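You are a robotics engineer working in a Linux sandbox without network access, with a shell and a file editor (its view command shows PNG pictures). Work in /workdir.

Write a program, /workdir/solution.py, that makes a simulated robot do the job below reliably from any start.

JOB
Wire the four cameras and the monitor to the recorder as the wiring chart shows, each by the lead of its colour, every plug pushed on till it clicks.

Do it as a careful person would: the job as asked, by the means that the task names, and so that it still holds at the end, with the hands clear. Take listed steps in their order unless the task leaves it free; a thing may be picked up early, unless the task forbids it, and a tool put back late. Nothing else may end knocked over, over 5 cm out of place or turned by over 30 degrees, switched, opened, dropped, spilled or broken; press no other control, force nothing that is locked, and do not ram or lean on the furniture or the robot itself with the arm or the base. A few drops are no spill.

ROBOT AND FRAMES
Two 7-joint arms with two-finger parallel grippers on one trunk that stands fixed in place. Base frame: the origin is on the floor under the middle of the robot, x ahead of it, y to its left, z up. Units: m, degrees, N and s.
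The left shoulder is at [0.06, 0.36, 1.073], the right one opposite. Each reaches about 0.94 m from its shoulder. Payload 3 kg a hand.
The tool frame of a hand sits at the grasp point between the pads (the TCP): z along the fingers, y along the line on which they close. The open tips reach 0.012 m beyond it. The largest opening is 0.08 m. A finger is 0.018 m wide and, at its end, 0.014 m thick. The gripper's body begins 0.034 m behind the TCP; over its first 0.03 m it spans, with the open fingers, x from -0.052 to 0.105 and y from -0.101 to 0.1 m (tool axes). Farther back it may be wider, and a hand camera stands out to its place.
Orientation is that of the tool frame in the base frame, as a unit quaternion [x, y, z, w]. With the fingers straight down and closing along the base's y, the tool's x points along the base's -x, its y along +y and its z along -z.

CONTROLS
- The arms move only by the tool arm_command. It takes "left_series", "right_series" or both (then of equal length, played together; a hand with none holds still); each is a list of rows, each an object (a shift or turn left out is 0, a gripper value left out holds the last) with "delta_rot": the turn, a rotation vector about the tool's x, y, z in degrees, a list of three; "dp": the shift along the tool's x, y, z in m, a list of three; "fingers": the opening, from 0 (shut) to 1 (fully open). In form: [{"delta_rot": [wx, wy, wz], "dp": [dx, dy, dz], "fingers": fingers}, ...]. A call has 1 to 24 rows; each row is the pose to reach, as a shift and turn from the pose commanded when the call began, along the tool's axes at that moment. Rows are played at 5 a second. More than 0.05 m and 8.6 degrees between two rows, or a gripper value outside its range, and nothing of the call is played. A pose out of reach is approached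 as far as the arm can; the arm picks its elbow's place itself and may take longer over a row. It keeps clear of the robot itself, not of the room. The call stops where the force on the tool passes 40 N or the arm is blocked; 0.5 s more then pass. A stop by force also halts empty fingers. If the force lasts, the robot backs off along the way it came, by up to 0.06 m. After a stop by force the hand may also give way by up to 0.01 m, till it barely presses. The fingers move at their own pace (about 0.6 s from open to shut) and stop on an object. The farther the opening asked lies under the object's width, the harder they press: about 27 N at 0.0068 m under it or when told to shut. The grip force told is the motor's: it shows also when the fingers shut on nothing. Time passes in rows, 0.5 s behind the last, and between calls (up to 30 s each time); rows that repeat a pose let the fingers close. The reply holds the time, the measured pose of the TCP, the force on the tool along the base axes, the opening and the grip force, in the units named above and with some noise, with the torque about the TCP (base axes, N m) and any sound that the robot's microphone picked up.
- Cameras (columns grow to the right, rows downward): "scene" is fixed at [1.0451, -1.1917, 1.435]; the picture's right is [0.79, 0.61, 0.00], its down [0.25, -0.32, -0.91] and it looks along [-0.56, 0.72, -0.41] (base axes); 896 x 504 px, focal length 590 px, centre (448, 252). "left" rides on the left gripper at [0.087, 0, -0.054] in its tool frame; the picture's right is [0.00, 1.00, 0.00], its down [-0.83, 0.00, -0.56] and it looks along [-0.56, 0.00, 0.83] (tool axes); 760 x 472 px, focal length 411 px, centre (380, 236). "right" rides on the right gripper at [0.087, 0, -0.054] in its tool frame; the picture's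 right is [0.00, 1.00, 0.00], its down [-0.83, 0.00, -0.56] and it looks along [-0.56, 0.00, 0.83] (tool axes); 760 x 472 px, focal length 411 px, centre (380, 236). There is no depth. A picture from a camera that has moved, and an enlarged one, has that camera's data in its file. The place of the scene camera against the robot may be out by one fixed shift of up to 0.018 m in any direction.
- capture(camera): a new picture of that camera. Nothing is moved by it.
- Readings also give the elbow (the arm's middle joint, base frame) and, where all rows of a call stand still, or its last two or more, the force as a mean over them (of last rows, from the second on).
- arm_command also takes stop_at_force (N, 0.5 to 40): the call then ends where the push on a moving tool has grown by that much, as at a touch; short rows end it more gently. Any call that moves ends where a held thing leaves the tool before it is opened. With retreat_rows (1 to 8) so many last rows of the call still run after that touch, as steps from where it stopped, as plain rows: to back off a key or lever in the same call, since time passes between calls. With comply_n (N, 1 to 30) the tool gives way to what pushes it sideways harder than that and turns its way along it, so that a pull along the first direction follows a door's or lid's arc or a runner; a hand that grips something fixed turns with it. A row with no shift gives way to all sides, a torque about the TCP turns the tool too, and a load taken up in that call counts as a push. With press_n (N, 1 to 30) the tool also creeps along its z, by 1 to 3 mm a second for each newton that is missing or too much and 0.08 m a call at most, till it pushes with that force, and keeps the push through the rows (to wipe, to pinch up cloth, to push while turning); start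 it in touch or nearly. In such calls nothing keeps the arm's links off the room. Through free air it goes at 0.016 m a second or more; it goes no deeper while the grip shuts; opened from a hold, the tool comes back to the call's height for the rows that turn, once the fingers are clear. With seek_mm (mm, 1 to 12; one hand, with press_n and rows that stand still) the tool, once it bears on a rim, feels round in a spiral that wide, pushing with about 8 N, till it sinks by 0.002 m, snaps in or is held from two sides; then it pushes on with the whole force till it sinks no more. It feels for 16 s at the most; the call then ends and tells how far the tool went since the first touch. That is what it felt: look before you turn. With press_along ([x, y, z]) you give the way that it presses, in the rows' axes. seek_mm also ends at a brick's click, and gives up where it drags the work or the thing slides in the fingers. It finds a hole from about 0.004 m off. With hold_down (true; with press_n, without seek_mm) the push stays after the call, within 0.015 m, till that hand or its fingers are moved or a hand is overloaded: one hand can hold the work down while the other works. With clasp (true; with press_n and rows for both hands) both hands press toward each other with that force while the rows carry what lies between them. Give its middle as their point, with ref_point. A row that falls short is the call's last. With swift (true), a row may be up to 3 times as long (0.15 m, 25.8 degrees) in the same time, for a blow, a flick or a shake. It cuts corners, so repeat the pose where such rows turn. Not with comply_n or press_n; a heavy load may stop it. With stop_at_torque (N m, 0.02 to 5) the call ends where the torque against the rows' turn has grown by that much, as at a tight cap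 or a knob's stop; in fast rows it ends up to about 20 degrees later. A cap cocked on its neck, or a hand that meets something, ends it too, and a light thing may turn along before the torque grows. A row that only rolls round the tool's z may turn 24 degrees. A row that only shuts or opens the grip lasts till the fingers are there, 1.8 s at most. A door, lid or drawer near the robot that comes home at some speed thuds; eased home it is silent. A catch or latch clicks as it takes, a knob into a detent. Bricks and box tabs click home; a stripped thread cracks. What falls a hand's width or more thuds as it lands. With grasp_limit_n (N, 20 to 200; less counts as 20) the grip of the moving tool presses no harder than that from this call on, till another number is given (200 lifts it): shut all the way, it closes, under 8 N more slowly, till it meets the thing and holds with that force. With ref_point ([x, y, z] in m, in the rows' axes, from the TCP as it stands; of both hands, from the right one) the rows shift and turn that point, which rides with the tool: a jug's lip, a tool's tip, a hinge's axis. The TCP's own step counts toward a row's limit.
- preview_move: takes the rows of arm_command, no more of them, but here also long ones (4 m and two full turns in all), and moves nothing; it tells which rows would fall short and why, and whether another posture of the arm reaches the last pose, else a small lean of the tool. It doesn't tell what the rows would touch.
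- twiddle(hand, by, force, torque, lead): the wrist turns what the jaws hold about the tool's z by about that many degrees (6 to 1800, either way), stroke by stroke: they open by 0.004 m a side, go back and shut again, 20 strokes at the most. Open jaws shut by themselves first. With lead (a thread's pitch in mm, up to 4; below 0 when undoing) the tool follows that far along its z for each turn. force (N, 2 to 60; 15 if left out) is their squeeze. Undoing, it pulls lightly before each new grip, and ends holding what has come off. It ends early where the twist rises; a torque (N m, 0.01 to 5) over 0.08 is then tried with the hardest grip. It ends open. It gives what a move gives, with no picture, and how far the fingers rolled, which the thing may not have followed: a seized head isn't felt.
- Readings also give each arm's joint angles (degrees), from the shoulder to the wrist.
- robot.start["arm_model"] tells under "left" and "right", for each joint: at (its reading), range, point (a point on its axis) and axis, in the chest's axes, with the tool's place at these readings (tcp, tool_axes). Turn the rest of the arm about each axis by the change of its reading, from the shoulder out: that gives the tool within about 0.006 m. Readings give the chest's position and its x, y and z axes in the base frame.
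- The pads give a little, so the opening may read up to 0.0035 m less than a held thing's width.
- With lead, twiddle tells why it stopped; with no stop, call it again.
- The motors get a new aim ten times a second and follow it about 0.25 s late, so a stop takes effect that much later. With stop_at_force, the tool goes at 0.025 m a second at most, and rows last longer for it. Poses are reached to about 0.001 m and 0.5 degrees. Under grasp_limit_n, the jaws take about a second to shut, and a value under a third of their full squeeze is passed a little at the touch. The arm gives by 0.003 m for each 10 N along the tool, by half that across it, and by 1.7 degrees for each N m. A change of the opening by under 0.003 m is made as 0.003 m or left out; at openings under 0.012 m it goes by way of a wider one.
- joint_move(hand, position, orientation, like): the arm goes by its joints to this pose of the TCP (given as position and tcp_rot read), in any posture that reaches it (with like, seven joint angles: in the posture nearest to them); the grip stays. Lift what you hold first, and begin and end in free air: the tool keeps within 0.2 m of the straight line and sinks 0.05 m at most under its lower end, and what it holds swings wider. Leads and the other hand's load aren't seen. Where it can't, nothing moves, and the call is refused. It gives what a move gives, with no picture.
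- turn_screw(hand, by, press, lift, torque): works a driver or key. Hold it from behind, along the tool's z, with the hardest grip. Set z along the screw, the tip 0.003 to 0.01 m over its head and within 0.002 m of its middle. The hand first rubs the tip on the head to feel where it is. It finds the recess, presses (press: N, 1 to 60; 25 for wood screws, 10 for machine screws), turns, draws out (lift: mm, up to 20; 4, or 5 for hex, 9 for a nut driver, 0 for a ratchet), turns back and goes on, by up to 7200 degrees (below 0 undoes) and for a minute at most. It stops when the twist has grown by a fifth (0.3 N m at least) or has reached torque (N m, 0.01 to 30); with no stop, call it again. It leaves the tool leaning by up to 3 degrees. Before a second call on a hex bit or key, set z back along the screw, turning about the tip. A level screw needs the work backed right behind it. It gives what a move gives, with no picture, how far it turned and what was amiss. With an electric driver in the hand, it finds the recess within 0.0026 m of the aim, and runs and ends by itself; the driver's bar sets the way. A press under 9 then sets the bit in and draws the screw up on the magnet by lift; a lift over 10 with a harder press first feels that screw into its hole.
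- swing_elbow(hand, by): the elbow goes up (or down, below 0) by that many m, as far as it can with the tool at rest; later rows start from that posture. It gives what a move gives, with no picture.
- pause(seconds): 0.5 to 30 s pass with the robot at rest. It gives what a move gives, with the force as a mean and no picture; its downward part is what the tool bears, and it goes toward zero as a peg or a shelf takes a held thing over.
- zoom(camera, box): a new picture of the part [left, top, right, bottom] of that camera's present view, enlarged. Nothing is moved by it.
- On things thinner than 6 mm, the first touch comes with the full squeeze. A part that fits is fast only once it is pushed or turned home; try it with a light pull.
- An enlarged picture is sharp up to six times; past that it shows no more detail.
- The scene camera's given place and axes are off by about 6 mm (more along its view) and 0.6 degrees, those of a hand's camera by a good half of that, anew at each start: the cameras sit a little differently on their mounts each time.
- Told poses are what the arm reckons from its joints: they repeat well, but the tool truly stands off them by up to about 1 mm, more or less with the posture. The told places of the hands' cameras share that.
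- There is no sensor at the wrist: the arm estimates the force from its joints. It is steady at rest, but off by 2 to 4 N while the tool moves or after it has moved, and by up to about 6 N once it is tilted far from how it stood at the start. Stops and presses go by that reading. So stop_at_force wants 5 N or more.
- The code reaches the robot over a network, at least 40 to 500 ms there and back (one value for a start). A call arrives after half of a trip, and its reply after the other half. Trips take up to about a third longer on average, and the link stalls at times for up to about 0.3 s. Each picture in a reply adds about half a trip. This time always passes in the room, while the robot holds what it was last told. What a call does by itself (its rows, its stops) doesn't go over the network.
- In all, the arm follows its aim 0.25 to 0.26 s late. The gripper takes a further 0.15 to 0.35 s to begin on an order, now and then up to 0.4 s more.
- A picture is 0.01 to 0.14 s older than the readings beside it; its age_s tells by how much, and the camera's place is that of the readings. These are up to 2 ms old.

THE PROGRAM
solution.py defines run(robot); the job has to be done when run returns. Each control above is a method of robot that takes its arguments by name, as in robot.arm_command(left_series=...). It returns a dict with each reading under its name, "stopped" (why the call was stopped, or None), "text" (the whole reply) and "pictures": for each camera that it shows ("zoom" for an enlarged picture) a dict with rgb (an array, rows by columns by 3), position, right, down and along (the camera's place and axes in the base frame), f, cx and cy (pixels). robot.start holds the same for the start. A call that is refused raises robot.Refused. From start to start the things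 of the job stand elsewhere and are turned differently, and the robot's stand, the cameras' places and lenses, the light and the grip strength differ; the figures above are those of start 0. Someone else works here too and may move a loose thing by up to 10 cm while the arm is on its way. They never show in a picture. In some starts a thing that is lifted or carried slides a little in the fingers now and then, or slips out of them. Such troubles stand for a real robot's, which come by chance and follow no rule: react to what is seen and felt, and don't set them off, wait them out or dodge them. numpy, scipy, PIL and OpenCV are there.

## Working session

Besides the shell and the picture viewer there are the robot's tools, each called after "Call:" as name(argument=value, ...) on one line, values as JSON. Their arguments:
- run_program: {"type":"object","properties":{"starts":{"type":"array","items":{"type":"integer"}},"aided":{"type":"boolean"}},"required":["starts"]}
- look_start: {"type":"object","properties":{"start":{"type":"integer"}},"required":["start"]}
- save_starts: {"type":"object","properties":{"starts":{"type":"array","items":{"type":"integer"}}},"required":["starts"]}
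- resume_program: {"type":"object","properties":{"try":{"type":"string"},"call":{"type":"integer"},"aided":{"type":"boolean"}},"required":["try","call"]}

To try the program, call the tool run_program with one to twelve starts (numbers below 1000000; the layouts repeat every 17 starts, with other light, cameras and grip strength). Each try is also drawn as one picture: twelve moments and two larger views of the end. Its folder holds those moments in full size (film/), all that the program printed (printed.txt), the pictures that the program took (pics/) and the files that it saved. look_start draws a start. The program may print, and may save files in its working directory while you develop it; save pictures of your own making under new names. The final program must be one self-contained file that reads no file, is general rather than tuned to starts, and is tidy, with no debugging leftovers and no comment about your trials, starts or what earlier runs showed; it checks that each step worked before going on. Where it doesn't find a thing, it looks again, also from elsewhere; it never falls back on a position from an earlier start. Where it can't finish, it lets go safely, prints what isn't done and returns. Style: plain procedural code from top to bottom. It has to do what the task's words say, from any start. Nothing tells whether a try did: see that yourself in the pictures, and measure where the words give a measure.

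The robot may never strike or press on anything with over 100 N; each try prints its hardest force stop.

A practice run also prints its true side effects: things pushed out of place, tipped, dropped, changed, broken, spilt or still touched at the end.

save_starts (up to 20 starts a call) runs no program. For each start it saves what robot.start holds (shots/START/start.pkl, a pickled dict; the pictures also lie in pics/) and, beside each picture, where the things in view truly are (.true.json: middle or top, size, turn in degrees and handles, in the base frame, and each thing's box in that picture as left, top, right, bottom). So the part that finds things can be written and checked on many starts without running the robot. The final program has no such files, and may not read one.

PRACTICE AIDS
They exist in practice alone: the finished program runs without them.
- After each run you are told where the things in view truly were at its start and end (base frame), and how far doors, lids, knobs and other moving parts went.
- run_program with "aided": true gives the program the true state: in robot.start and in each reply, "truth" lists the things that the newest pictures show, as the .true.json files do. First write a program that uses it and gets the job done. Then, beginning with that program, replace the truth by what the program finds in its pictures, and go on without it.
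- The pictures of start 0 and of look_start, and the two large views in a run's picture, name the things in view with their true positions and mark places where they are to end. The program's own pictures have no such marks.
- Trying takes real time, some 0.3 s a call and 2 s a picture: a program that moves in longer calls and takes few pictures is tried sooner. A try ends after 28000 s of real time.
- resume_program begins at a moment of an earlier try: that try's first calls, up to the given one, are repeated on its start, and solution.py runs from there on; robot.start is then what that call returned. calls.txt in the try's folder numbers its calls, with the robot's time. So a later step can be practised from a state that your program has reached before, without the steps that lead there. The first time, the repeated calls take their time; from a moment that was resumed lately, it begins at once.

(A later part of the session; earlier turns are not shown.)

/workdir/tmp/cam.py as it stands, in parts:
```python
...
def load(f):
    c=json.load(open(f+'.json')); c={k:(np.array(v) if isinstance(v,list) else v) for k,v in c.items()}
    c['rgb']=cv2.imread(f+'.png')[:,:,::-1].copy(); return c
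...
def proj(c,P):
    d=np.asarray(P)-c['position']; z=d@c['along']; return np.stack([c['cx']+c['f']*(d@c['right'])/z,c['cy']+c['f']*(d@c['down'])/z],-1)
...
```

```bash
cd /workdir; cat tmp/cam.py tmp/t4.py tmp/t2.py tmp/mm.py tmp/crop.py; cat dev/e1.py
```

```text
import json, numpy as np, cv2
def load(f):
    c=json.load(open(f+'.json')); c={k:(np.array(v) if isinstance(v,list) else v) for k,v in c.items()}
    c['rgb']=cv2.imread(f+'.png')[:,:,::-1].copy(); return c
def ray(c,x,y):
    d=c['right']*(x-c['cx'])/c['f']+c['down']*(y-c['cy'])/c['f']+c['along']; return d/np.linalg.norm(d)
def proj(c,P):
    d=np.asarray(P)-c['position']; z=d@c['along']; return np.stack([c['cx']+c['f']*(d@c['right'])/z,c['cy']+c['f']*(d@c['down'])/z],-1)
def tri(obs):
    A=np.zeros((3,3)); b=np.zeros(3)
    for c,x,y in obs:
        d=ray(c,x,y); M=np.eye(3)-np.outer(d,d); A+=M; b+=M@c['position']
    P=np.linalg.solve(A,b); return P,[np.round(proj(c,P)-(x,y),1).tolist() for c,x,y in obs]
def plane(c,x,y,z):
    d=ray(c,x,y); return c['position']+d*(z-c['position'][2])/d[2]
def onplane(c,x,y,n,k):
    d=ray(c,x,y); return c['position']+d*(k-c['position']@n)/(d@n)
U=np.array([1,-1,0])/2**.5; N=np.array([1,1,0])/2**.5
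def unz(P): return np.round([P@U,P@N,P[2]],4)
import sys,pickle; sys.path.insert(0,'tmp')
from cam import *
from scipy.spatial.transform import Rotation as Rot
from scipy.optimize import least_squares
L=pickle.load(open('runs/003_start0/log.pkl','rb'))
SU=np.array([-0.230,-0.150,-0.074,-0.037,0,0.037,0.074,0.150,0.230,0.322])
Z=np.array([0,0,1.]); res=0.0002
r=np.hypot(*np.mgrid[-16:17,-16:17])*res
T=cv2.GaussianBlur((r>0.0008).astype(np.float32),(0,0),1.5); M=(r<0.0030).astype(np.float32)
obs=[]
for k,e in enumerate(L):
    if e['cam']!='right' or e['tag'] not in('cal','pre','carried','in','rel'): continue
    c=e['pic']; p=np.array(e['r']['right_position']); R=Rot.from_quat(e['r']['right_tcp_rot']).as_matrix()
    g=c['rgb'].astype(np.float32).mean(2)
    for i,u in enumerate(SU):
        a=np.arange(-35,36)*res
        P=(0.4355+u+a[None,:,None])*U+0.531*N+(0.7765+a[:,None,None])*Z
        q=proj(c,P).astype(np.float32)-.5
        if q.min()<0 or q[...,0].max()>759 or q[...,1].max()>471: continue
        w=cv2.remap(g,q[...,0],q[...,1],cv2.INTER_CUBIC)
        s=cv2.matchTemplate(w,T,cv2.TM_CCOEFF_NORMED,mask=M); s=np.nan_to_num(s)
        y,x=np.unravel_index(s.argmax(),s.shape)
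        if s.max()<0.7 or min(x,y)<1 or max(x,y)>s.shape[0]-2: continue
        dx=0.5*(s[y,x-1]-s[y,x+1])/(s[y,x-1]-2*s[y,x]+s[y,x+1]); dy=0.5*(s[y-1,x]-s[y+1,x])/(s[y-1,x]-2*s[y,x]+s[y+1,x])
        Pp=(0.4355+u+(x+dx+16-35)*res)*U+0.531*N+(0.7765+(y+dy+16-35)*res)*Z
        obs.append((k,i,proj(c,Pp),c,p,R,s.max()))
print(len(obs),np.round([o[-1] for o in obs],2))
R0=np.array([[0,1,0],[-0.8269,0,-0.5624],[-0.5624,0,0.8269]]).T
for mode in ['told','tcp']:
  for freef in [0,1]:
    def f(x):
        out=[]
        for k,i,px,c,p,R,_ in obs:
            if mode=='told': Rc=np.stack([c['right'],c['down'],c['along']],1); pc=c['position']
            else: Rc=R@R0; pc=p+R@np.array([0.0868,0,-0.0535])
            pc=pc+Rc@x[:3]; Rc=Rc@Rot.from_rotvec(x[3:6]).as_matrix()
            u=SU[i]+x[11+i]
            P=(x[6]+u*np.cos(x[9]))*U+(x[7]+u*np.sin(x[9]))*N+x[8]*Z
            d=Rc.T@(P-pc); out+=list((np.array([c['cx'],c['cy']])+c['f']*(1+freef*x[10])*d[:2]/d[2]-px))
        return np.r_[out,x[10],x[11:]*300]
    x=np.zeros(21); x[6:9]=0.435,0.531,0.776
    s=least_squares(f,x,loss='soft_l1',f_scale=0.7)
    print(mode,freef,'mount',(s.x[:3]*1000).round(1),np.degrees(s.x[3:6]).round(2),'board',s.x[6:9].round(4),np.degrees(s.x[9]).round(2),'f',s.x[10].round(4),'rms',np.sqrt((s.fun**2).mean()).round(2),(s.x[11:]*1000).round(1))
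    e=s.fun[:2*len(obs)].reshape(-1,2); ks=np.array([o[0] for o in obs])
    print('   ',[(int(k),e[ks==k].mean(0).round(1).tolist()) for k in np.unique(ks)])
for s in range(17):
    d=pickle.load(open(f'shots/{s}/start.pkl','rb'))
    print(s,[(Rot.from_quat(d[h+'_tcp_rot']).as_matrix().T@(d['pictures'][h]['position']-d[h+'_position'])).round(4).tolist() for h in('left','right')],d['pictures']['left']['along'],d['pictures']['right']['f'],d['pictures']['scene']['f'])
import sys,pickle; sys.path.insert(0,'tmp')
from cam import *
def ortho(c,z,u0,u1,n0,n1,res):
    uu,nn=np.meshgrid(np.arange(u0,u1,res),np.arange(n1,n0,-res))
    P=uu[...,None]*U+nn[...,None]*N+np.array([0,0,z])
    q=proj(c,P).astype(np.float32)-0.5
    return cv2.remap(c['rgb'],q[...,0],q[...,1],cv2.INTER_LINEAR)
ims=[]
for s in range(17):
    d=pickle.load(open(f'shots/{s}/start.pkl','rb'))
    i=ortho(d['pictures']['left'],0.808,0.0,0.9,0.48,0.70,0.001)
    for u in range(1,9): cv2.line(i,(u*100,0),(u*100,220),(255,0,255),1)
    for n in (100,150): cv2.line(i,(0,n),(900,n),(255,0,255),1)
    cv2.putText(i,str(s),(5,30),0,1,(255,255,0),2); ims.append(i)
ims.append(ims[0]*0)
cv2.imwrite('tmp/a.png',np.hstack([np.vstack(ims[:9]),np.vstack(ims[9:])])[:,:,::-1])
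import sys, cv2, numpy as np
# usage: mm.py out cols height files...
out=sys.argv[1]; cols=int(sys.argv[2]); H=int(sys.argv[3]); ims=[]
for f in sys.argv[4:]:
    i=cv2.imread(f); i=cv2.resize(i,(int(i.shape[1]*H/i.shape[0]),H),interpolation=cv2.INTER_AREA if H<i.shape[0] else cv2.INTER_CUBIC)
    cv2.putText(i,f.split('/')[-1][:-4],(3,14),0,0.5,(255,0,255),1); ims.append(i)
W=max(i.shape[1] for i in ims)
rows=(len(ims)+cols-1)//cols
M=np.zeros((rows*H,cols*W,3),np.uint8)
for k,i in enumerate(ims): M[k//cols*H:(k//cols+1)*H,k%cols*W:k%cols*W+i.shape[1]]=i
cv2.imwrite(out,M)
import sys, cv2, numpy as np
# crop.py out file x0 y0 x1 y1 scale [file ...]
out=sys.argv[1]; a=sys.argv[2:]; ims=[]
while a:
    f=a[0]; x0,y0,x1,y1,s=map(int,a[1:6]); a=a[6:]
    i=cv2.imread(f)[y0:y1,x0:x1]; i=cv2.resize(i,None,fx=s,fy=s,interpolation=cv2.INTER_CUBIC)
    st=20 if s>2 else 50
    for x in range((x0+st-1)//st*st,x1,st):
        cv2.line(i,(int((x-x0)*s),0),(int((x-x0)*s),6),(255,0,255),1); cv2.putText(i,str(x),(int((x-x0)*s)-10,18),0,0.35,(255,0,255),1)
    for y in range((y0+st-1)//st*st,y1,st):
        cv2.line(i,(0,int((y-y0)*s)),(6,int((y-y0)*s)),(255,0,255),1); cv2.putText(i,str(y),(8,int((y-y0)*s)+4),0,0.35,(255,0,255),1)
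    ims.append(i)
W=max(i.shape[1] for i in ims)
cv2.imwrite(out,np.vstack([np.pad(i,((0,4),(0,W-i.shape[1]),(0,0))) for i in ims]))
def run(robot):
    init(robot); S['scene']=robot.start['pictures']['scene']
    h='right'
    go('left',[0.40,0.35,1.05],tool(0))
    # calibration views
    for (du,dn,z,yaw,tilt,roll) in [(0.45,0.46,0.83,45,20,0),(0.52,0.43,0.85,45,20,0),(0.50,0.46,0.83,75,20,0),(0.42,0.46,0.83,15,20,0),(0.46,0.47,0.85,45,0,0),(0.46,0.46,0.85,45,35,0),(0.46,0.46,0.85,45,20,25),(0.46,0.46,0.85,45,20,-25),(0.68,0.46,0.83,45,25,0)]:
        go(h,B(du,dn,z),tool(yaw,tilt,roll),hold=1); cap(h,tag='cal')
    # touch the table
    go(h,B(0.62,0.33,0.83),tool(-45,20),fingers=0.03/0.08)
    P=np.array([0.755,-0.354,0.748]); d=U
    go(h,P+[0,0,0.06],tool(-45,20)); cap(h,tag='above')
    go(h,P-0.003*d+[0,0,0.015],tool(-45,20),hold=2); cap(h,tag='near')
    go(h,P-0.003*d+[0,0,0.0],step=0.001,stop_at_force=6,tag='touch')
    r=robot.pause(seconds=0.6); brief(h,r,'pause'); S[h]=pose_of(r,h)
    go(h,S[h][0]+[0,0,0.001],hold=2); cap(h,tag='down'); scene_at(P)
    grip(h,0); cap(h,tag='gripped'); scene_at(P)
    p=S[h][0]; print('tcp height',p[2])
    off=p[2]-0.748
    go(h,p+[0,0,0.05],step=0.02); cap(h,tag='lifted'); cap(h,[230,200,530,470],tag='liftedz'); scene_at(S[h][0])
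    sock=B(0.5845,0.529,0.779)
    go(h,sock-0.05*N+[0,0,0.04],tool(45,20),step=0.025); cap(h,tag='carried')
    go(h,sock-0.036*N+[0,0,off],step=0.01,hold=2); cap(h,tag='pre'); cap(h,[230,200,530,470],tag='prez'); scene_at(sock,40)
    R=S[h][1]
    go(h,S[h][0],hold=2,press_n=20,seek_mm=4,press_along=(R.T@N).tolist(),tag='seek')
    cap(h,tag='in'); scene_at(sock,40)
    r=robot.pause(seconds=0.6); brief(h,r,'pause')
    go(h,S[h][0]-0.006*N,step=0.001,stop_at_force=6,tag='pull')
    cap(h,tag='pulled')
    grip(h,0.024)
    go(h,S[h][0]-0.04*R[:,2],step=0.02); cap(h,tag='rel'); scene_at(sock,40)
    go(h,B(0.6,0.40,1.0),tool(45,20)); cap(h); cap('scene')
    dump()
```

```bash
cd /workdir; python tmp/mm.py tmp/a.png 3 400 $(for s in 0 1 2 3 4 5 6 7 8; do ls shots/$s/pics/*right.png; done); python tmp/mm.py tmp/b.png 3 400 $(for s in 9 10 11 12 13 14 15 16; do ls shots/$s/pics/*right.png; done); ls shots/0 shots/0/pics; cat shots/0/pics/*scene*.true.json | head -c 3000
```

```text
shots/0:
pics
start.pkl

shots/0/pics:
000_left.json
000_left.png
000_left.true.json
000_right.json
000_right.png
000_right.true.json
000_scene.json
000_scene.png
000_scene.true.json
{"time_s": 0.0, "things": [{"name": "yellow patch lead", "centre": [0.734, -0.061, 0.744], "corners": [[0.859, -0.197, 0.748], [0.859, -0.197, 0.748], [0.627, 0.089, 0.748], [0.627, 0.089, 0.748]], "top_z": 0.749, "box": [626, 293, 687, 387]}, {"name": "yellow patch plug", "centre": [0.614, 0.11, 0.748], "size": [0.015, 0.017, 0.05], "yaw": -125.0, "tilt": 89, "foot_top_z": [0.74, 0.756], "box": [620, 282, 629, 295]}, {"name": "yellow patch plug", "centre": [0.876, -0.214, 0.748], "size": [0.015, 0.017, 0.05], "yaw": 31.0, "tilt": 90, "foot_top_z": [0.74, 0.755], "box": [685, 386, 704, 408]}, {"name": "blue patch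 lead", "centre": [0.688, 0.026, 0.743], "corners": [[0.546, 0.136, 0.748], [0.817, -0.095, 0.748], [0.817, -0.095, 0.748], [0.546, 0.136, 0.748]], "top_z": 0.748, "box": [602, 278, 682, 355]}, {"name": "blue patch plug", "centre": [0.532, 0.156, 0.748], "size": [0.015, 0.017, 0.05], "yaw": 17.0, "tilt": 90, "foot_top_z": [0.74, 0.755], "box": [596, 267, 605, 279]}, {"name": "blue patch plug", "centre": [0.827, -0.118, 0.748], "size": [0.015, 0.017, 0.05], "yaw": 5.0, "tilt": 90, "foot_top_z": [0.74, 0.755], "box": [678, 354, 689, 373]}, {"name": "red patch lead", "centre": [0.608, -0.204, 0.743], "corners": [[0.478, -0.073, 0.748], [0.737, -0.337, 0.748], [0.737, -0.337, 0.748], [0.478, -0.073, 0.748]], "top_z": 0.748, "box": [539, 301, 594, 400]}, {"name": "red patch plug", "centre": [0.46, -0.055, 0.748], "size": [0.015, 0.017, 0.05], "yaw": 35.0, "tilt": 90, "foot_top_z": [0.74, 0.755], "box": [531, 289, 541, 302]}, {"name": "red patch plug", "centre": [0.755, -0.354, 0.748], "size": [0.015, 0.017, 0.05], "yaw": 35.0, "tilt": 90, "foot_top_z": [0.74, 0.755], "box": [593, 399, 608, 422]}, {"name": "green patch lead", "centre": [0.6, -0.062, 0.743], "corners": [[0.469, 0.069, 0.748], [0.731, -0.192, 0.748], [0.731, -0.192, 0.748], [0.469, 0.069, 0.748]], "top_z": 0.748, "box": [563, 279, 622, 362]}, {"name": "green patch plug", "centre": [0.451, 0.086, 0.748], "size": [0.015, 0.017, 0.05], "yaw": 38.0, "tilt": 90, "foot_top_z": [0.74, 0.755], "box": [555, 269, 565, 281]}, {"name": "green patch plug", "centre": [0.749, -0.21, 0.748], "size": [0.015, 0.017, 0.05], "yaw": 38.0, "tilt": 90, "foot_top_z": [0.74, 0.755], "box": [621, 361, 637, 381]}, {"name": "white patch lead", "centre": [0.604, -0.137, 0.743], "corners": [[0.732, -0.271, 0.748], [0.732, -0.271, 0.748], [0.476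, -0.003, 0.748], [0.476, -0.003, 0.748]], "top_z": 0.748, "box": [552, 290, 606, 381]}, {"name": "white patch plug", "centre": [0.459, 0.015, 0.748], "size": [0.015, 0.017, 0.05], "yaw": 36.0, "tilt": 90, "foot_top_z": [0.74, 0.755], "box": [545, 279, 554, 292]}, {"name": "white patch plug", "centre": [0.749, -0.289, 0.748], "size": [0.015, 0.017, 0.05], "yaw": 36.0, "tilt": 90, "foot_top_z": [0.74, 0.755], "box": [605, 380, 620, 402]}, {"name": "wiring chart", "centre": [0.918, 0.224, 0.873], "size": [0.42, 0.193, 0.265], "yaw": -52.0, "tilt": 0, "foot_top_z": [0.74, 
```

View /workdir/tmp/a.png

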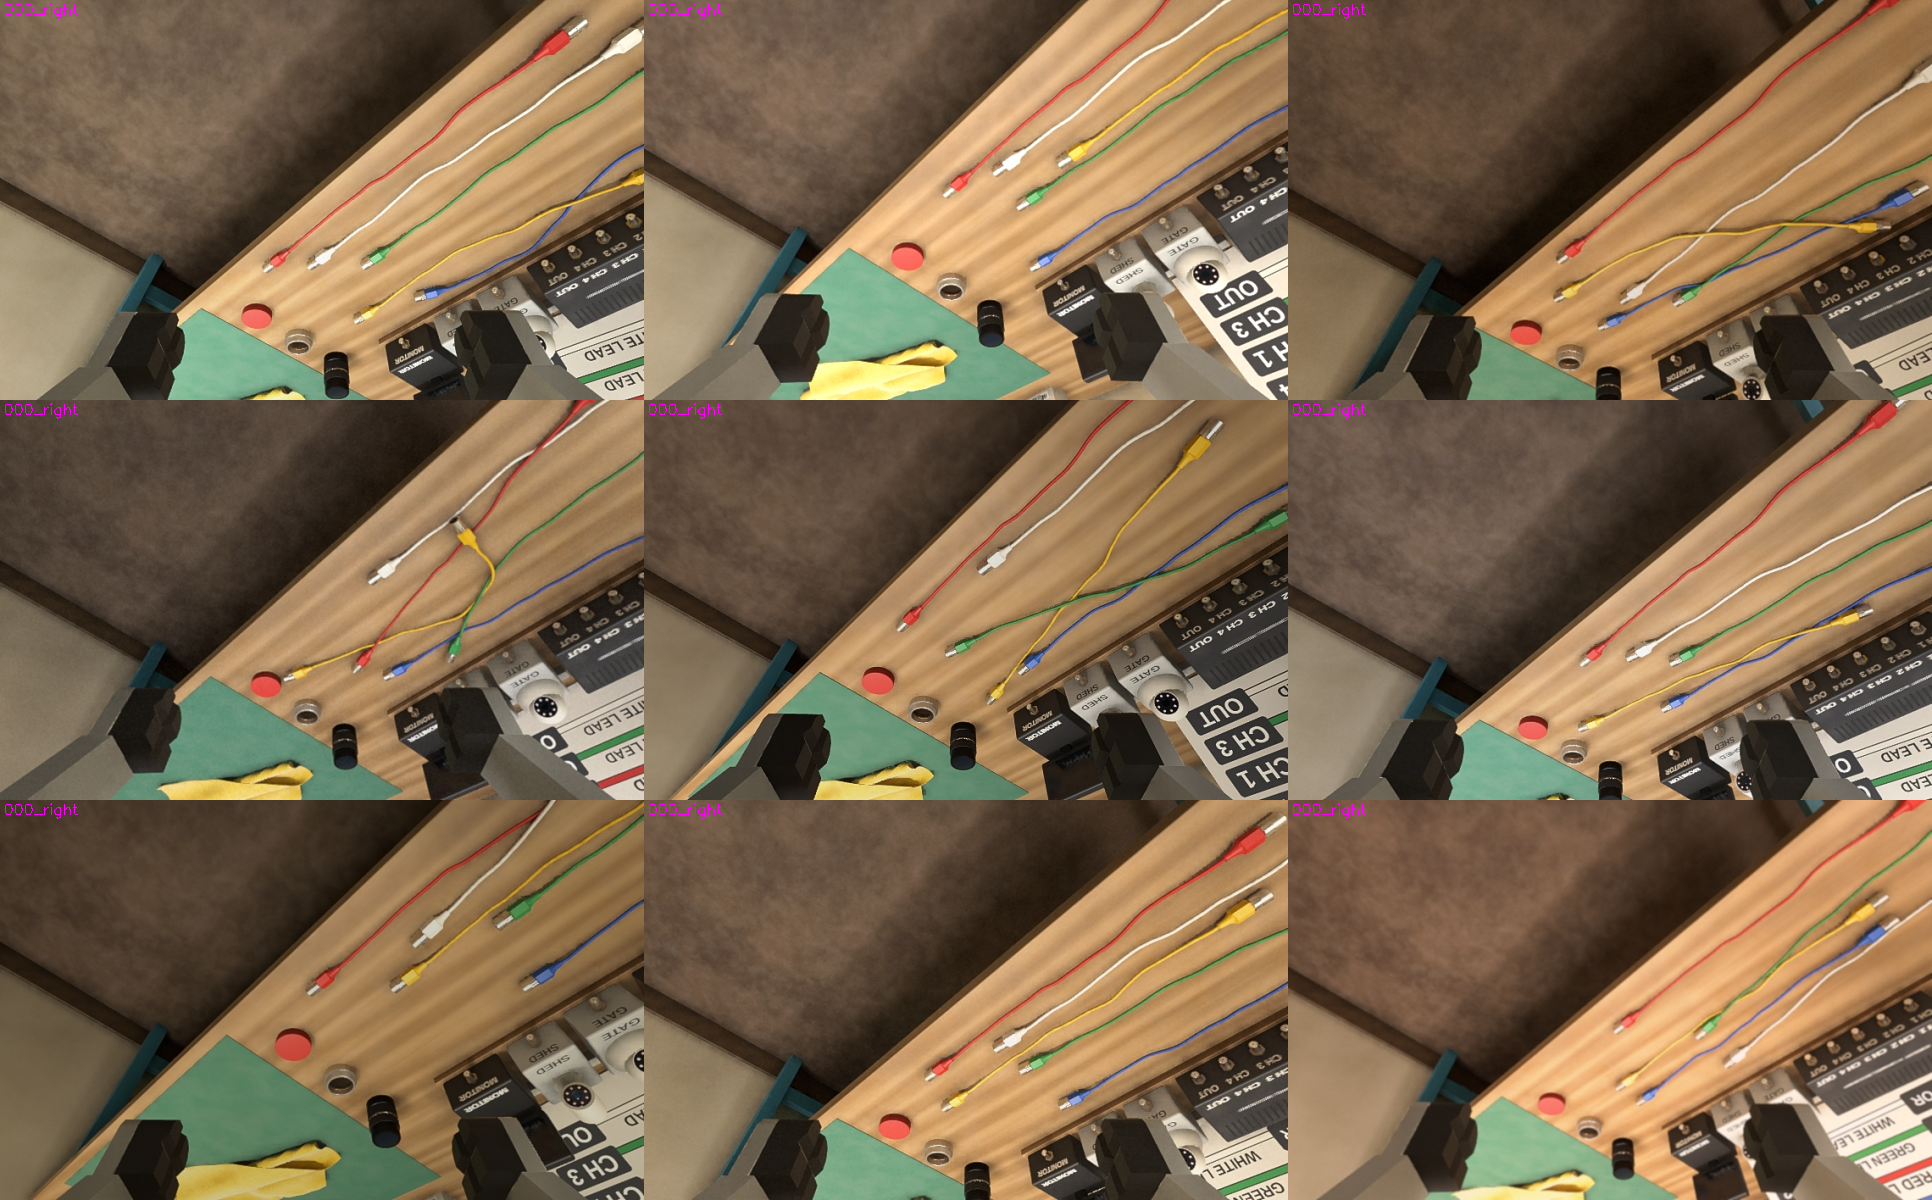

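View /workdir/start0/pics/000_scene.png

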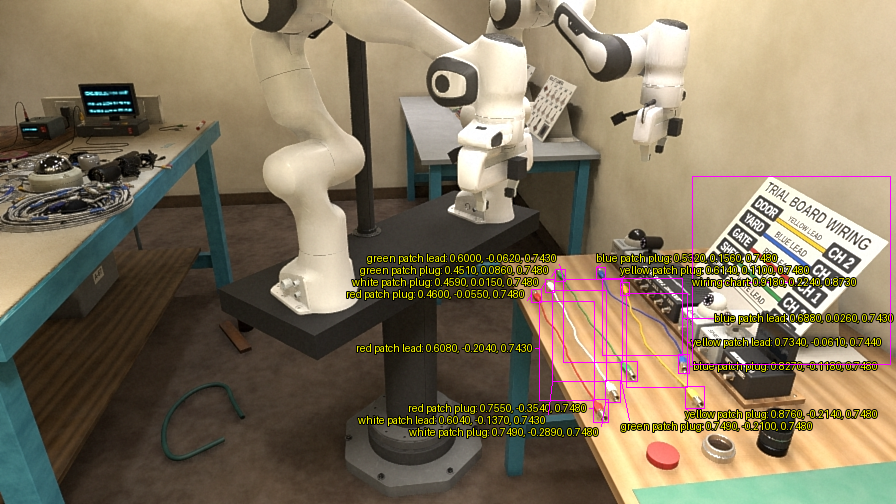

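```bash
cd /workdir; cat > tmp/t5.py <<'E'
import json,numpy as np,sys
sys.path.insert(0,'tmp')
from cam import *
org={3:(0.385,0.532),12:(0.385,0.532),6:(0.335,0.582),14:(0.335,0.582)}
import cv2
ims=[]
col=dict(red=(0,0,255),yellow=(0,220,255),blue=(255,80,0),green=(0,180,0),white=(255,255,255))
for s in range(17):
    T=json.load(open(f'shots/{s}/pics/000_scene.true.json'))['things']
    o=org.get(s,(0.435,0.532))
    im=np.full((330,820,3),90,np.uint8)
    px=lambda u,n:(int((u+0.33)*1000),int((0.03-n)*1000))
    for u in [-0.230,-0.150,-0.074,-0.037,0,0.037,0.074,0.150,0.230,0.322]: cv2.line(im,px(u,0),px(u,0.016),(200,200,200),9)
    cv2.line(im,px(-0.275,0.012),px(0.378,0.012),(0,0,0),2); cv2.line(im,px(-0.33,-0.29),px(0.49,-0.29),(0,0,0),1)
    out=[]
    for c in col:
        pl=[np.array(t['centre']) for t in T if t['name']==c+' patch plug']
        ld=[t for t in T if t['name']==c+' patch lead'][0]
        cs=[np.array(x) for x in ld['corners']]
        q=lambda P:(P@U-o[0],P@N-o[1])
        s_=c[0]+':'
        for P in sorted(pl,key=lambda P:P@U):
            e=min(cs,key=lambda x:np.linalg.norm(x-P)); d=(P-e); d/=np.linalg.norm(d)
            cv2.line(im,px(*q(P-0.025*d)),px(*q(P+0.025*d)),col[c],12); cv2.circle(im,px(*q(P+0.025*d)),4,(0,0,0),-1)
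            s_+=f"({q(P)[0]:+.2f},{q(P)[1]:+.3f},{np.degrees(np.arctan2(d@N,d@U)):+4.0f},{(P[2]-.74)*1000:.0f})"
        m=np.array(ld['centre'])
        es=[min(cs,key=lambda x:np.linalg.norm(x-P)) for P in pl]
        cv2.polylines(im,[np.array([px(*q(es[0])),px(*q(m)),px(*q(es[1]))])],False,col[c],2)
        out.append(s_)
    print(s,' '.join(out))
    cv2.putText(im,str(s),(5,25),0,0.9,(255,0,255),2); ims.append(im)
ims.append(im*0)
cv2.imwrite('tmp/a.png',cv2.resize(np.hstack([np.vstack(ims[i:i+6]) for i in (0,6,12)]),None,fx=0.75,fy=0.75,interpolation=cv2.INTER_AREA))
E
python tmp/t5.py
```

```text
0 r:(-0.07,-0.246,+180,8)(+0.35,-0.248,  +2,8) y:(-0.08,-0.020,+167,8)(+0.34,-0.064,  +0,8) b:(-0.17,-0.046,+170,8)(+0.23,-0.031, -22,8) g:(-0.18,-0.152,-178,8)(+0.24,-0.151,  +0,8) w:(-0.12,-0.197,+178,8)(+0.30,-0.207,  -2,8)Traceback (most recent call last):
  File "/workdir/tmp/t5.py", line 28, in <module>
    cv2.polylines(im,[np.array([px(*q(es[0])),px(*q(m)),px(*q(es[1]))])],False,col[c],2)
                                                              ~~^^^
IndexError: list index out of range
```

View /workdir/tmp/a.png

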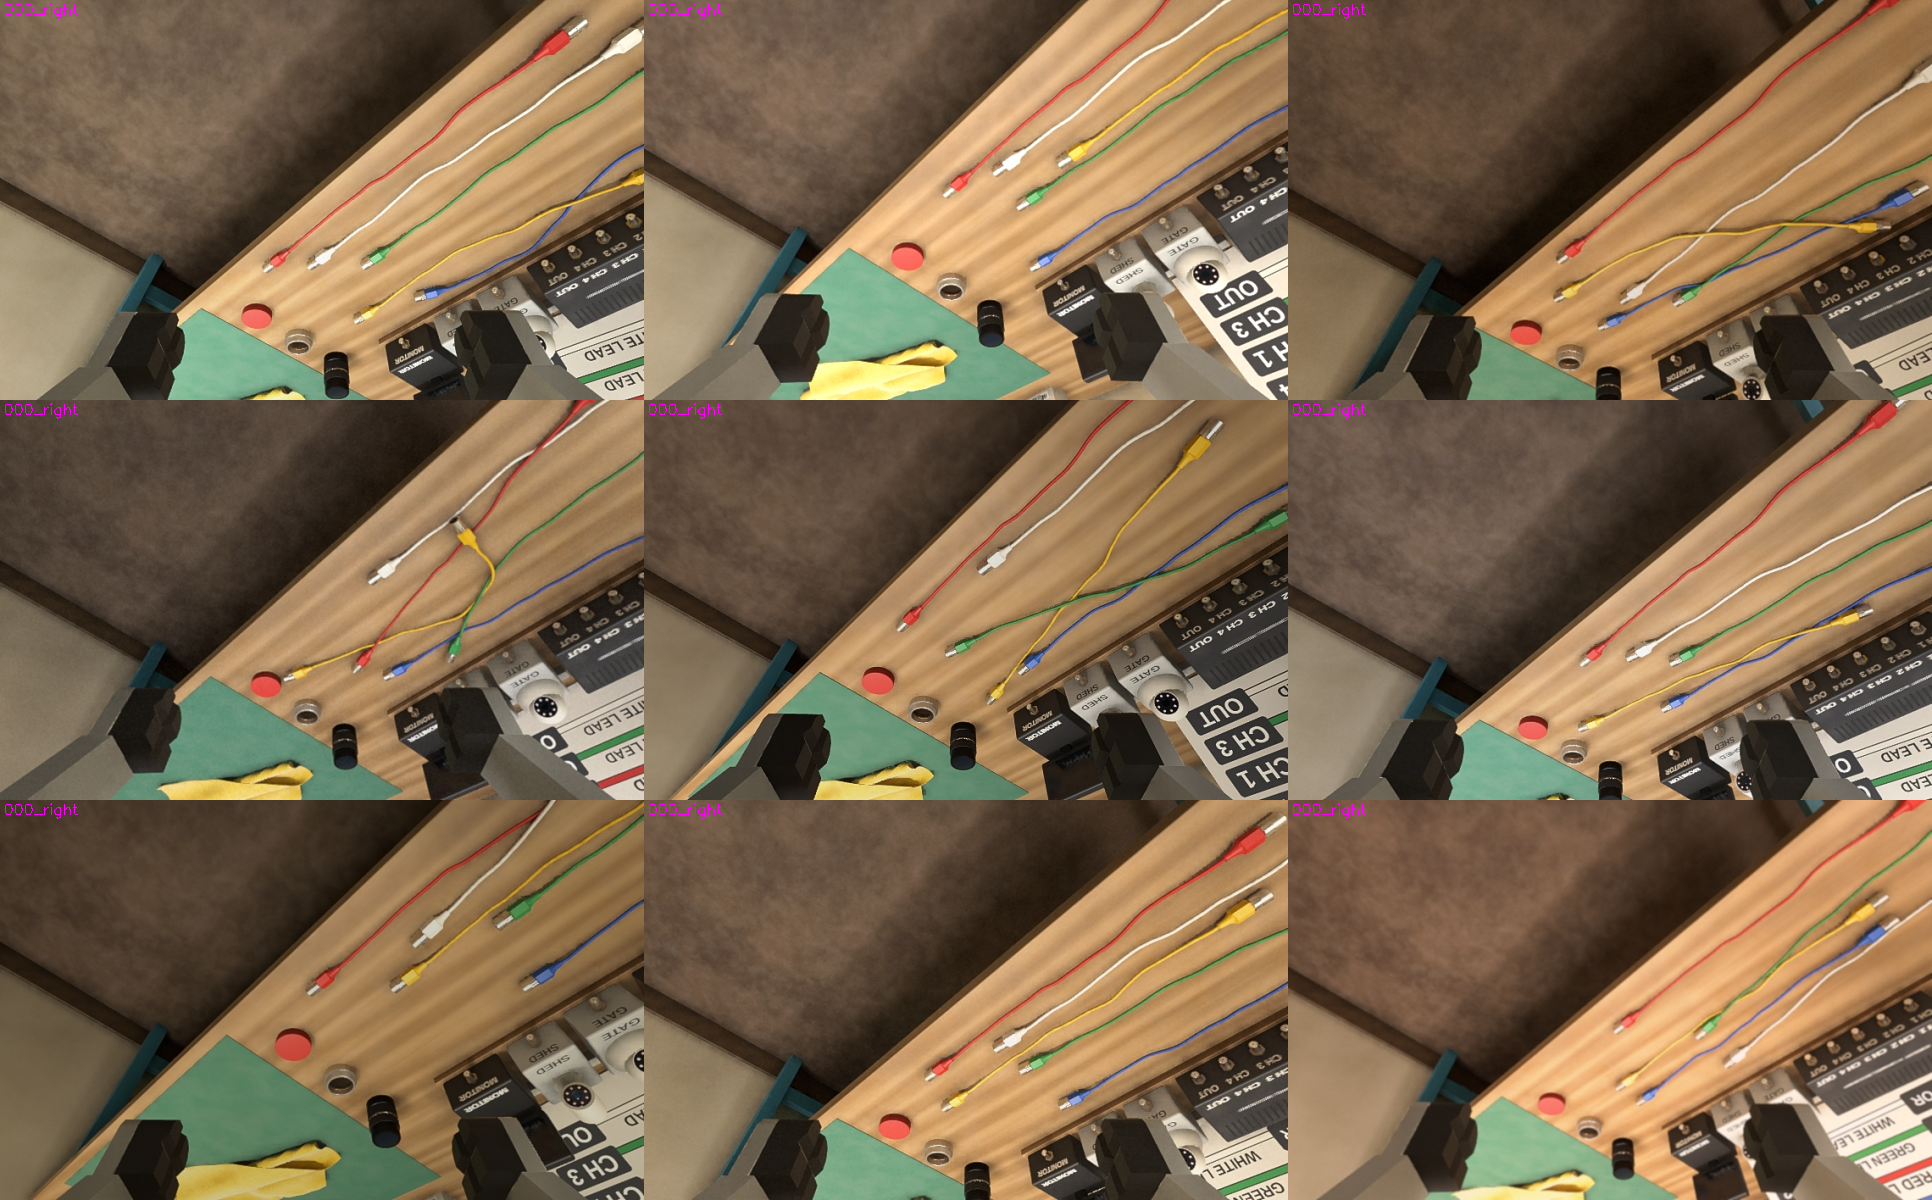

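```bash
cd /workdir; python - <<'E'
s=open('tmp/t5.py').read()
s=s.replace("T=json.load(open(f'shots/{s}/pics/000_scene.true.json'))['things']","T=list({(t['name'],tuple(t.get('centre',[]))):t for c in ('scene','left','right') for t in json.load(open(f'shots/{s}/pics/000_{c}.true.json'))['things']}.values())")
s=s.replace("[px(*q(es[0])),px(*q(m)),px(*q(es[1]))]","[px(*q(es[0])),px(*q(m)),px(*q(es[-1]))]")
s=s.replace("0.75","0.6")
open('tmp/t5.py','w').write(s)
E
python tmp/t5.py
```

```text
0 r:(-0.07,-0.246,+180,8)(+0.35,-0.248,  +2,8) y:(-0.08,-0.020,+167,8)(+0.34,-0.064,  +0,8) b:(-0.17,-0.046,+170,8)(+0.23,-0.031, -22,8) g:(-0.18,-0.152,-178,8)(+0.24,-0.151,  +0,8) w:(-0.12,-0.197,+178,8)(+0.30,-0.207,  -2,8)
1 r:(-0.10,-0.224,+178,8)(+0.32,-0.228,  -2,8) y:(+0.18,-0.153,  -2,8) b:(-0.10,-0.020,+178,8)(+0.32,-0.031,  -2,8) g:(-0.16,-0.106,+177,8)(+0.26,-0.137,  -5,8) w:(-0.17,-0.175,+177,8)(+0.25,-0.204,  -5,8)
2 r:(-0.14,-0.259,+178,8)(+0.28,-0.258,  -2,8) y:(-0.02,-0.019,+133,8)(+0.34,-0.207,  -5,8) b:(-0.06,-0.034,+177,8)(+0.35,-0.111,  -8,8) g:(-0.19,-0.056,+175,8)(+0.23,-0.077,  +2,8) w:(-0.14,-0.169,-177,8)(+0.28,-0.138,  +5,8)
3 r:(-0.09,-0.232,-164,8)(+0.32,-0.117, +16,8) y:(+0.09,-0.190, -90,11)(+0.41,-0.170, -16,8) b:(-0.12,-0.018,+175,8)(+0.29,-0.061,  -6,8) g:(-0.19,-0.150,-167,8)(+0.20,-0.037, +38,8) w:(-0.23,-0.207,+177,8)(+0.19,-0.219,  -2,8)
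4 r:(-0.08,-0.251,-178,8)(+0.34,-0.233,  +3,8) y:(-0.05,-0.165,-164,8)(+0.35,-0.036, +16,8) b:(-0.15,-0.048,+175,8)(+0.27,-0.049,  +5,9) g:(-0.07,-0.023,+174,8)(+0.32,-0.146, -13,8) w:(-0.23,-0.200,+178,8)(+0.19,-0.217,  -3,8)
5 r:(-0.15,-0.254,-177,8)(+0.27,-0.236,  +2,8) y:(-0.02,-0.039,+166,8)(+0.39,-0.127, -11,8) b:(-0.17,-0.038,+175,8)(+0.25,-0.068,  -5,8) g:(-0.24,-0.094,+175,8)(+0.18,-0.140,  -6,8) w:(-0.20,-0.142,+173,8)(+0.22,-0.191,  -6,8)
6 r:(-0.05,-0.219,-175,8)(+0.37,-0.233,  -2,8) y:(-0.13,-0.163,+178,8)(+0.29,-0.163,  +2,8) b:(-0.24,-0.062,-178,8)(+0.18,-0.050,  +2,8) g:(-0.26,-0.141,-180,8)(+0.16,-0.147,  +0,8) w:(-0.18,-0.247,-177,8)(+0.24,-0.197,  +5,8)
7 r:(-0.10,-0.223,+178,8)(+0.32,-0.227,  -2,8) y:(-0.07,-0.159,+178,8)(+0.35,-0.165,  -2,8) b:(-0.19,-0.015,+175,8)(+0.23,-0.041,  -5,8) g:(-0.20,-0.089,+173,8)(+0.22,-0.141,  -8,8) w:(-0.20,-0.173,+177,8)(+0.22,-0.198,  -2,8)
8 r:(-0.18,-0.234,+178,8)(+0.24,-0.231,  -0,8) y:(-0.09,-0.151,-178,8)(+0.33,-0.136,  +3,8) b:(-0.09,-0.111,-177,8)(+0.33,-0.082,  +5,8) g:(-0.26,-0.196,-172,8)(+0.16,-0.136,  +9,8) w:(-0.25,-0.120,-170,8)(+0.16,-0.051,  +9,8)
9 r:(-0.04,-0.222,+177,8)(+0.38,-0.255,  -5,8) y:(-0.06,-0.059,-177,8)(+0.34,-0.154,  -7,8) b:(-0.19,-0.053,-177,8)(+0.23,-0.035,  +2,8) g:(-0.14,-0.123,-175,8)(+0.28,-0.088,  +3,8) w:(-0.25,-0.186,+178,8)(+0.17,-0.197,  -2,8)
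10 r:(-0.06,-0.237,+178,8)(+0.36,-0.258,  -2,8) y:(-0.15,-0.037,+180,8)(+0.27,-0.041,  -2,8) b:(-0.08,-0.106,-175,8)(+0.34,-0.084,  +3,8) g:(-0.25,-0.140,-172,8)(+0.16,-0.072, +13,8) w:(-0.19,-0.224,-178,8)(+0.23,-0.219,  +2,8)
11 r:(-0.17,-0.251,+178,8)(+0.25,-0.257,  -2,8) y:(-0.08,-0.038,-178,8)(+0.32,-0.154, -13,8) b:(-0.20,-0.030,-180,8)(+0.22,-0.017,  +2,8) g:(-0.16,-0.077,-180,8)(+0.26,-0.078,  -2,8) w:(-0.18,-0.178,+178,8)(+0.24,-0.185,  +0,8)
12 r:(-0.14,-0.251,-178,8)(+0.28,-0.243,  +2,8) y:(-0.07,-0.171,-178,8)(+0.35,-0.153,  +3,8) b:(-0.24,-0.097,-171,8)(+0.17,-0.033,  +8,8) g:(-0.22,-0.138,+180,8)(+0.20,-0.130,  +2,8) w:(-0.26,-0.209,+180,8)(+0.16,-0.212,  +0,8)
13 r:(-0.18,-0.258,-180,8)(+0.24,-0.248,  +3,8) y:(-0.10,-0.178,-178,8)(+0.32,-0.165,  +2,8) b:(-0.06,-0.082,-173,8)(+0.36,-0.024,  +8,8) g:(-0.18,-0.095,+175,8)(+0.23,-0.133,  +8,8) w:(-0.18,-0.151,-178,8)(+0.23,-0.067, +11,8)
14 r:(-0.10,-0.245,-178,8)(+0.32,-0.236,  +2,8) y:(-0.11,-0.168,+178,8)(+0.31,-0.177,  -2,8) b:(-0.22,-0.066,-175,8)(+0.20,-0.028,  +0,8) g:(-0.11,-0.015,+170,8)(+0.30,-0.082,  -3,8) w:(-0.22,-0.250,-174,8)(+0.20,-0.206,  +5,8)
15 r:(-0.14,-0.260,-178,8)(+0.28,-0.256,  -0,8) y:(-0.11,-0.172,-180,8)(+0.31,-0.164,  +2,8) b:(-0.07,-0.026,+149,8)(+0.34,-0.110,  -2,8) g:(-0.22,-0.093,+172,8)(+0.20,-0.132,  -5,8) w:(-0.24,-0.220,-178,8)(+0.18,-0.201,  +2,8)
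16 r:(-0.16,-0.250,+180,8)(+0.27,-0.249,  -0,8) y:(-0.11,-0.171,+177,8)(+0.31,-0.199,  -5,8) b:(-0.09,-0.077,-175,8)(+0.33,-0.046,  +5,8) g:(-0.08,-0.128,-180,8)(+0.34,-0.138,  -0,8) w:(-0.21,-0.176,+175,8)(+0.21,-0.205,  -5,8)
```

View /workdir/tmp/a.png

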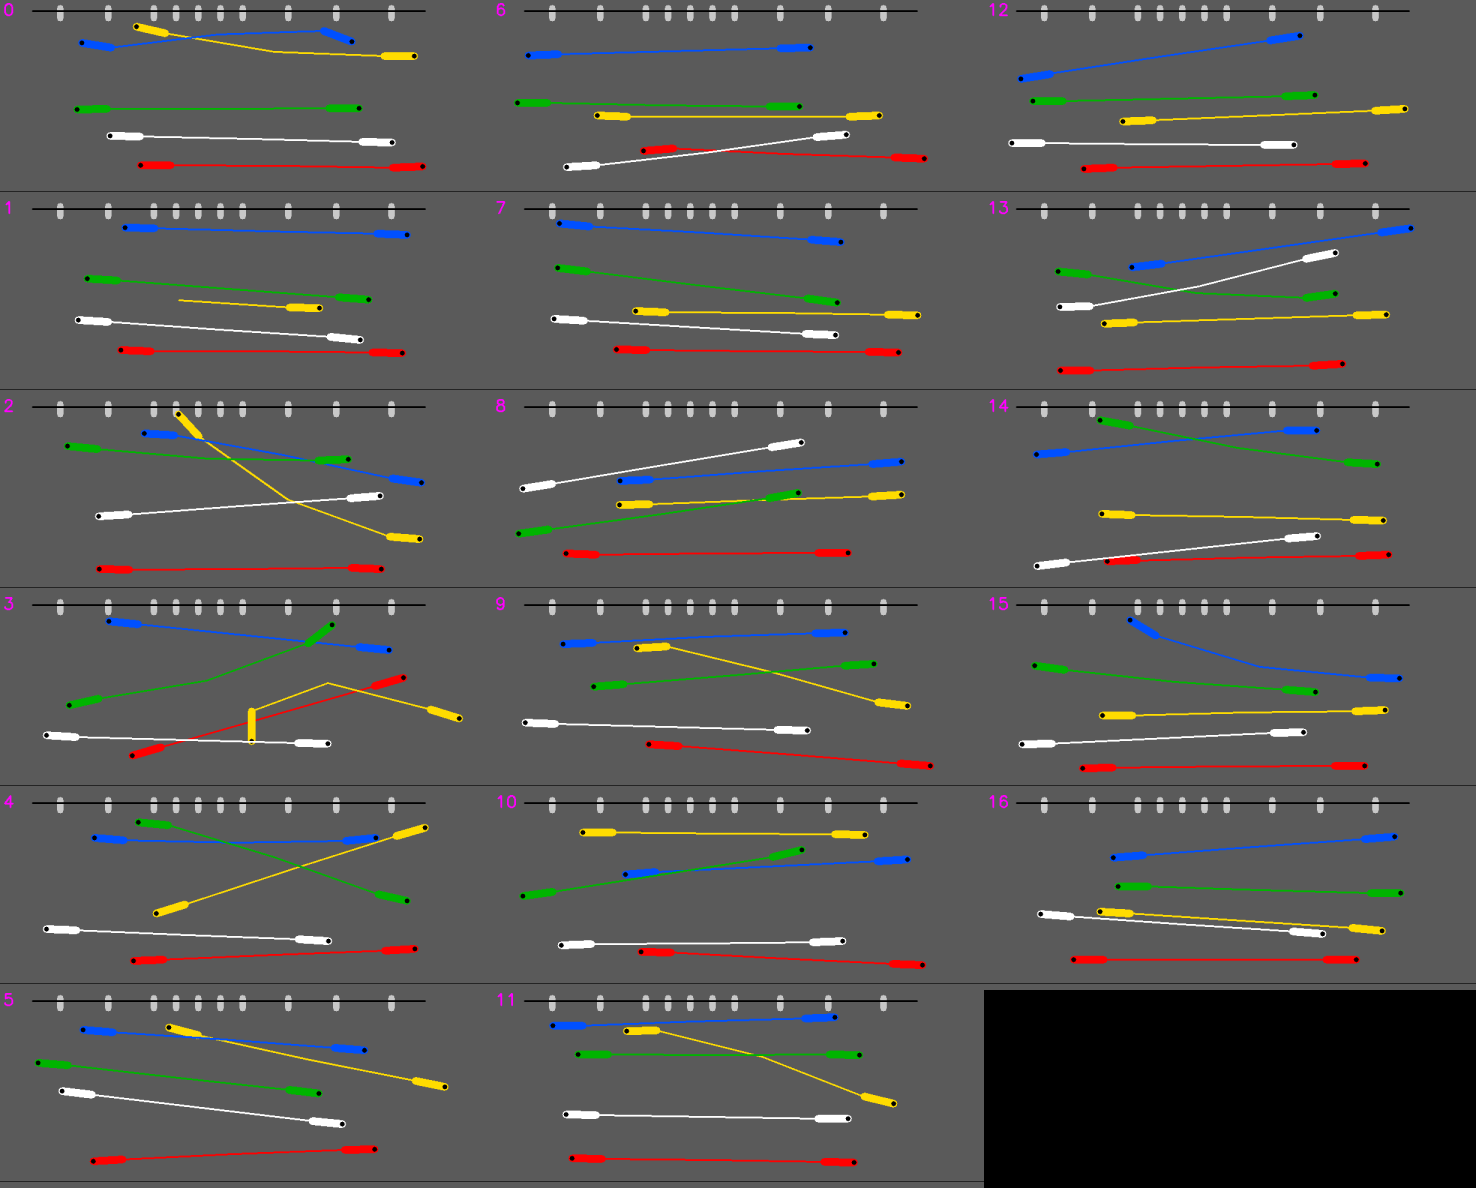

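```bash
cd /workdir; cat > tmp/t6.py <<'E'
import sys,pickle; sys.path.insert(0,'tmp')
from cam import *
def ortho(c,z,u0,u1,n0,n1,res):
    uu,nn=np.meshgrid(np.arange(u0,u1,res),np.arange(n1,n0,-res))
    P=uu[...,None]*U+nn[...,None]*N+np.array([0,0,z])
    q=proj(c,P).astype(np.float32)-0.5
    return cv2.remap(c['rgb'],q[...,0],q[...,1],cv2.INTER_LINEAR)
rows=[]
for s in (0,5,13):
    d=pickle.load(open(f'shots/{s}/start.pkl','rb'))
    rows.append(np.hstack([ortho(d['pictures'][k],0.807,0.05,0.95,0.42,0.80,0.0016) for k in ('left','right','scene')]))
cv2.imwrite('tmp/a.png',np.vstack(rows)[:,:,::-1])
for s in range(17):
    d=pickle.load(open(f'shots/{s}/start.pkl','rb')); print(s,d['left_position'],d['right_position'],np.round(d['pictures']['scene']['position'],2))
print(d['arm_model']['right']); print([k for k in d])
E
python tmp/t6.py
```

```text
0 [0.6101, 0.1826, 1.0792] [0.4835, -0.2896, 1.0685] [ 1.05 -1.19  1.44]
1 [0.5188, 0.1528, 1.058] [0.5808, -0.3075, 1.0938] [ 0.94 -1.01  1.81]
2 [0.6293, 0.2089, 1.0136] [0.4678, -0.2595, 1.0444] [ 0.99 -1.26  1.43]
3 [0.5196, 0.2571, 1.0929] [0.4906, -0.2726, 1.0907] [ 1.2  -1.04  1.27]
4 [0.6426, 0.229, 1.0521] [0.5566, -0.2579, 1.0814] [ 0.54 -1.62  1.42]
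5 [0.6393, 0.1524, 1.0414] [0.4454, -0.2669, 1.073] [ 0.69 -1.46  1.68]
6 [0.5735, 0.2431, 1.0338] [0.613, -0.2537, 1.0604] [ 1.2  -0.75  1.54]
7 [0.6076, 0.263, 1.0847] [0.4881, -0.2863, 1.045] [ 0.77 -0.92  2.13]
8 [0.4939, 0.2005, 1.0628] [0.4452, -0.2892, 1.117] [ 1.12 -1.04  1.44]
9 [0.6087, 0.1878, 1.0301] [0.5821, -0.2841, 1.0101] [ 1.06 -1.11  1.6 ]
10 [0.5888, 0.1743, 1.0626] [0.4721, -0.2238, 1.0166] [ 0.68 -1.57  1.36]
11 [0.649, 0.2509, 1.1119] [0.4643, -0.2506, 1.0277] [ 0.63 -1.51  1.49]
12 [0.6141, 0.2095, 1.0839] [0.4764, -0.2292, 1.1042] [ 1.03 -1.19  1.3 ]
13 [0.5905, 0.2386, 1.057] [0.44, -0.2846, 1.0635] [ 1.1  -1.    1.61]
14 [0.5342, 0.2418, 1.0896] [0.6199, -0.1542, 1.0299] [ 0.99 -1.14  1.22]
15 [0.5398, 0.1941, 1.0364] [0.5216, -0.287, 1.0137] [ 1.   -1.1   1.65]
16 [0.5032, 0.1666, 1.0875] [0.5868, -0.3671, 1.0822] [ 1.28 -0.89  1.21]
{'at': [-0.9, -3.99, 0.1, 121.58, 0.12, 62.38, -0.7], 'range': [[-164.0, 164.0], [-99.0, 99.0], [-164.0, 164.0], [6.0, 174.0], [-164.0, 164.0], [-33.0, 179.0], [-209.0, 119.0]], 'point': [[0.06, -0.36, 0.0], [0.06, -0.36, 0.0], [0.038, -0.3597, 0.3152], [0.1203, -0.3608, 0.321], [0.4988, -0.3661, 0.2162], [0.4988, -0.3661, 0.2162], [0.5868, -0.3673, 0.1093]], 'axis': [[0.0, 0.0, 1.0], [0.0157, 0.9999, 0.0], [-0.0696, 0.0011, 0.9976], [0.014, 0.9999, -0.0001], [0.8862, -0.0125, -0.4632], [0.015, 0.9999, 0.0018], [0.0004, 0.0018, -1.0]], 'slides': [False, False, False, False, False, False, False], 'tcp': [0.5869, -0.3671, 0.0093], 'tool_axes': [[-1.0, 0.0028, -0.0004], [0.0028, 1.0, 0.0018], [0.0004, 0.0018, -1.0]]}
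['stopped', 'text', 'time', 'left_position', 'left_tcp_rot', 'left_contact_force', 'left_torque', 'left_gripper_width', 'left_grip_force', 'left_joint angles', 'left_elbow', 'right_position', 'right_tcp_rot', 'right_contact_force', 'right_torque', 'right_gripper_width', 'right_grip_force', 'right_joint angles', 'right_elbow', 'chest position', 'chest axes', 'pictures', 'arm_model']
```

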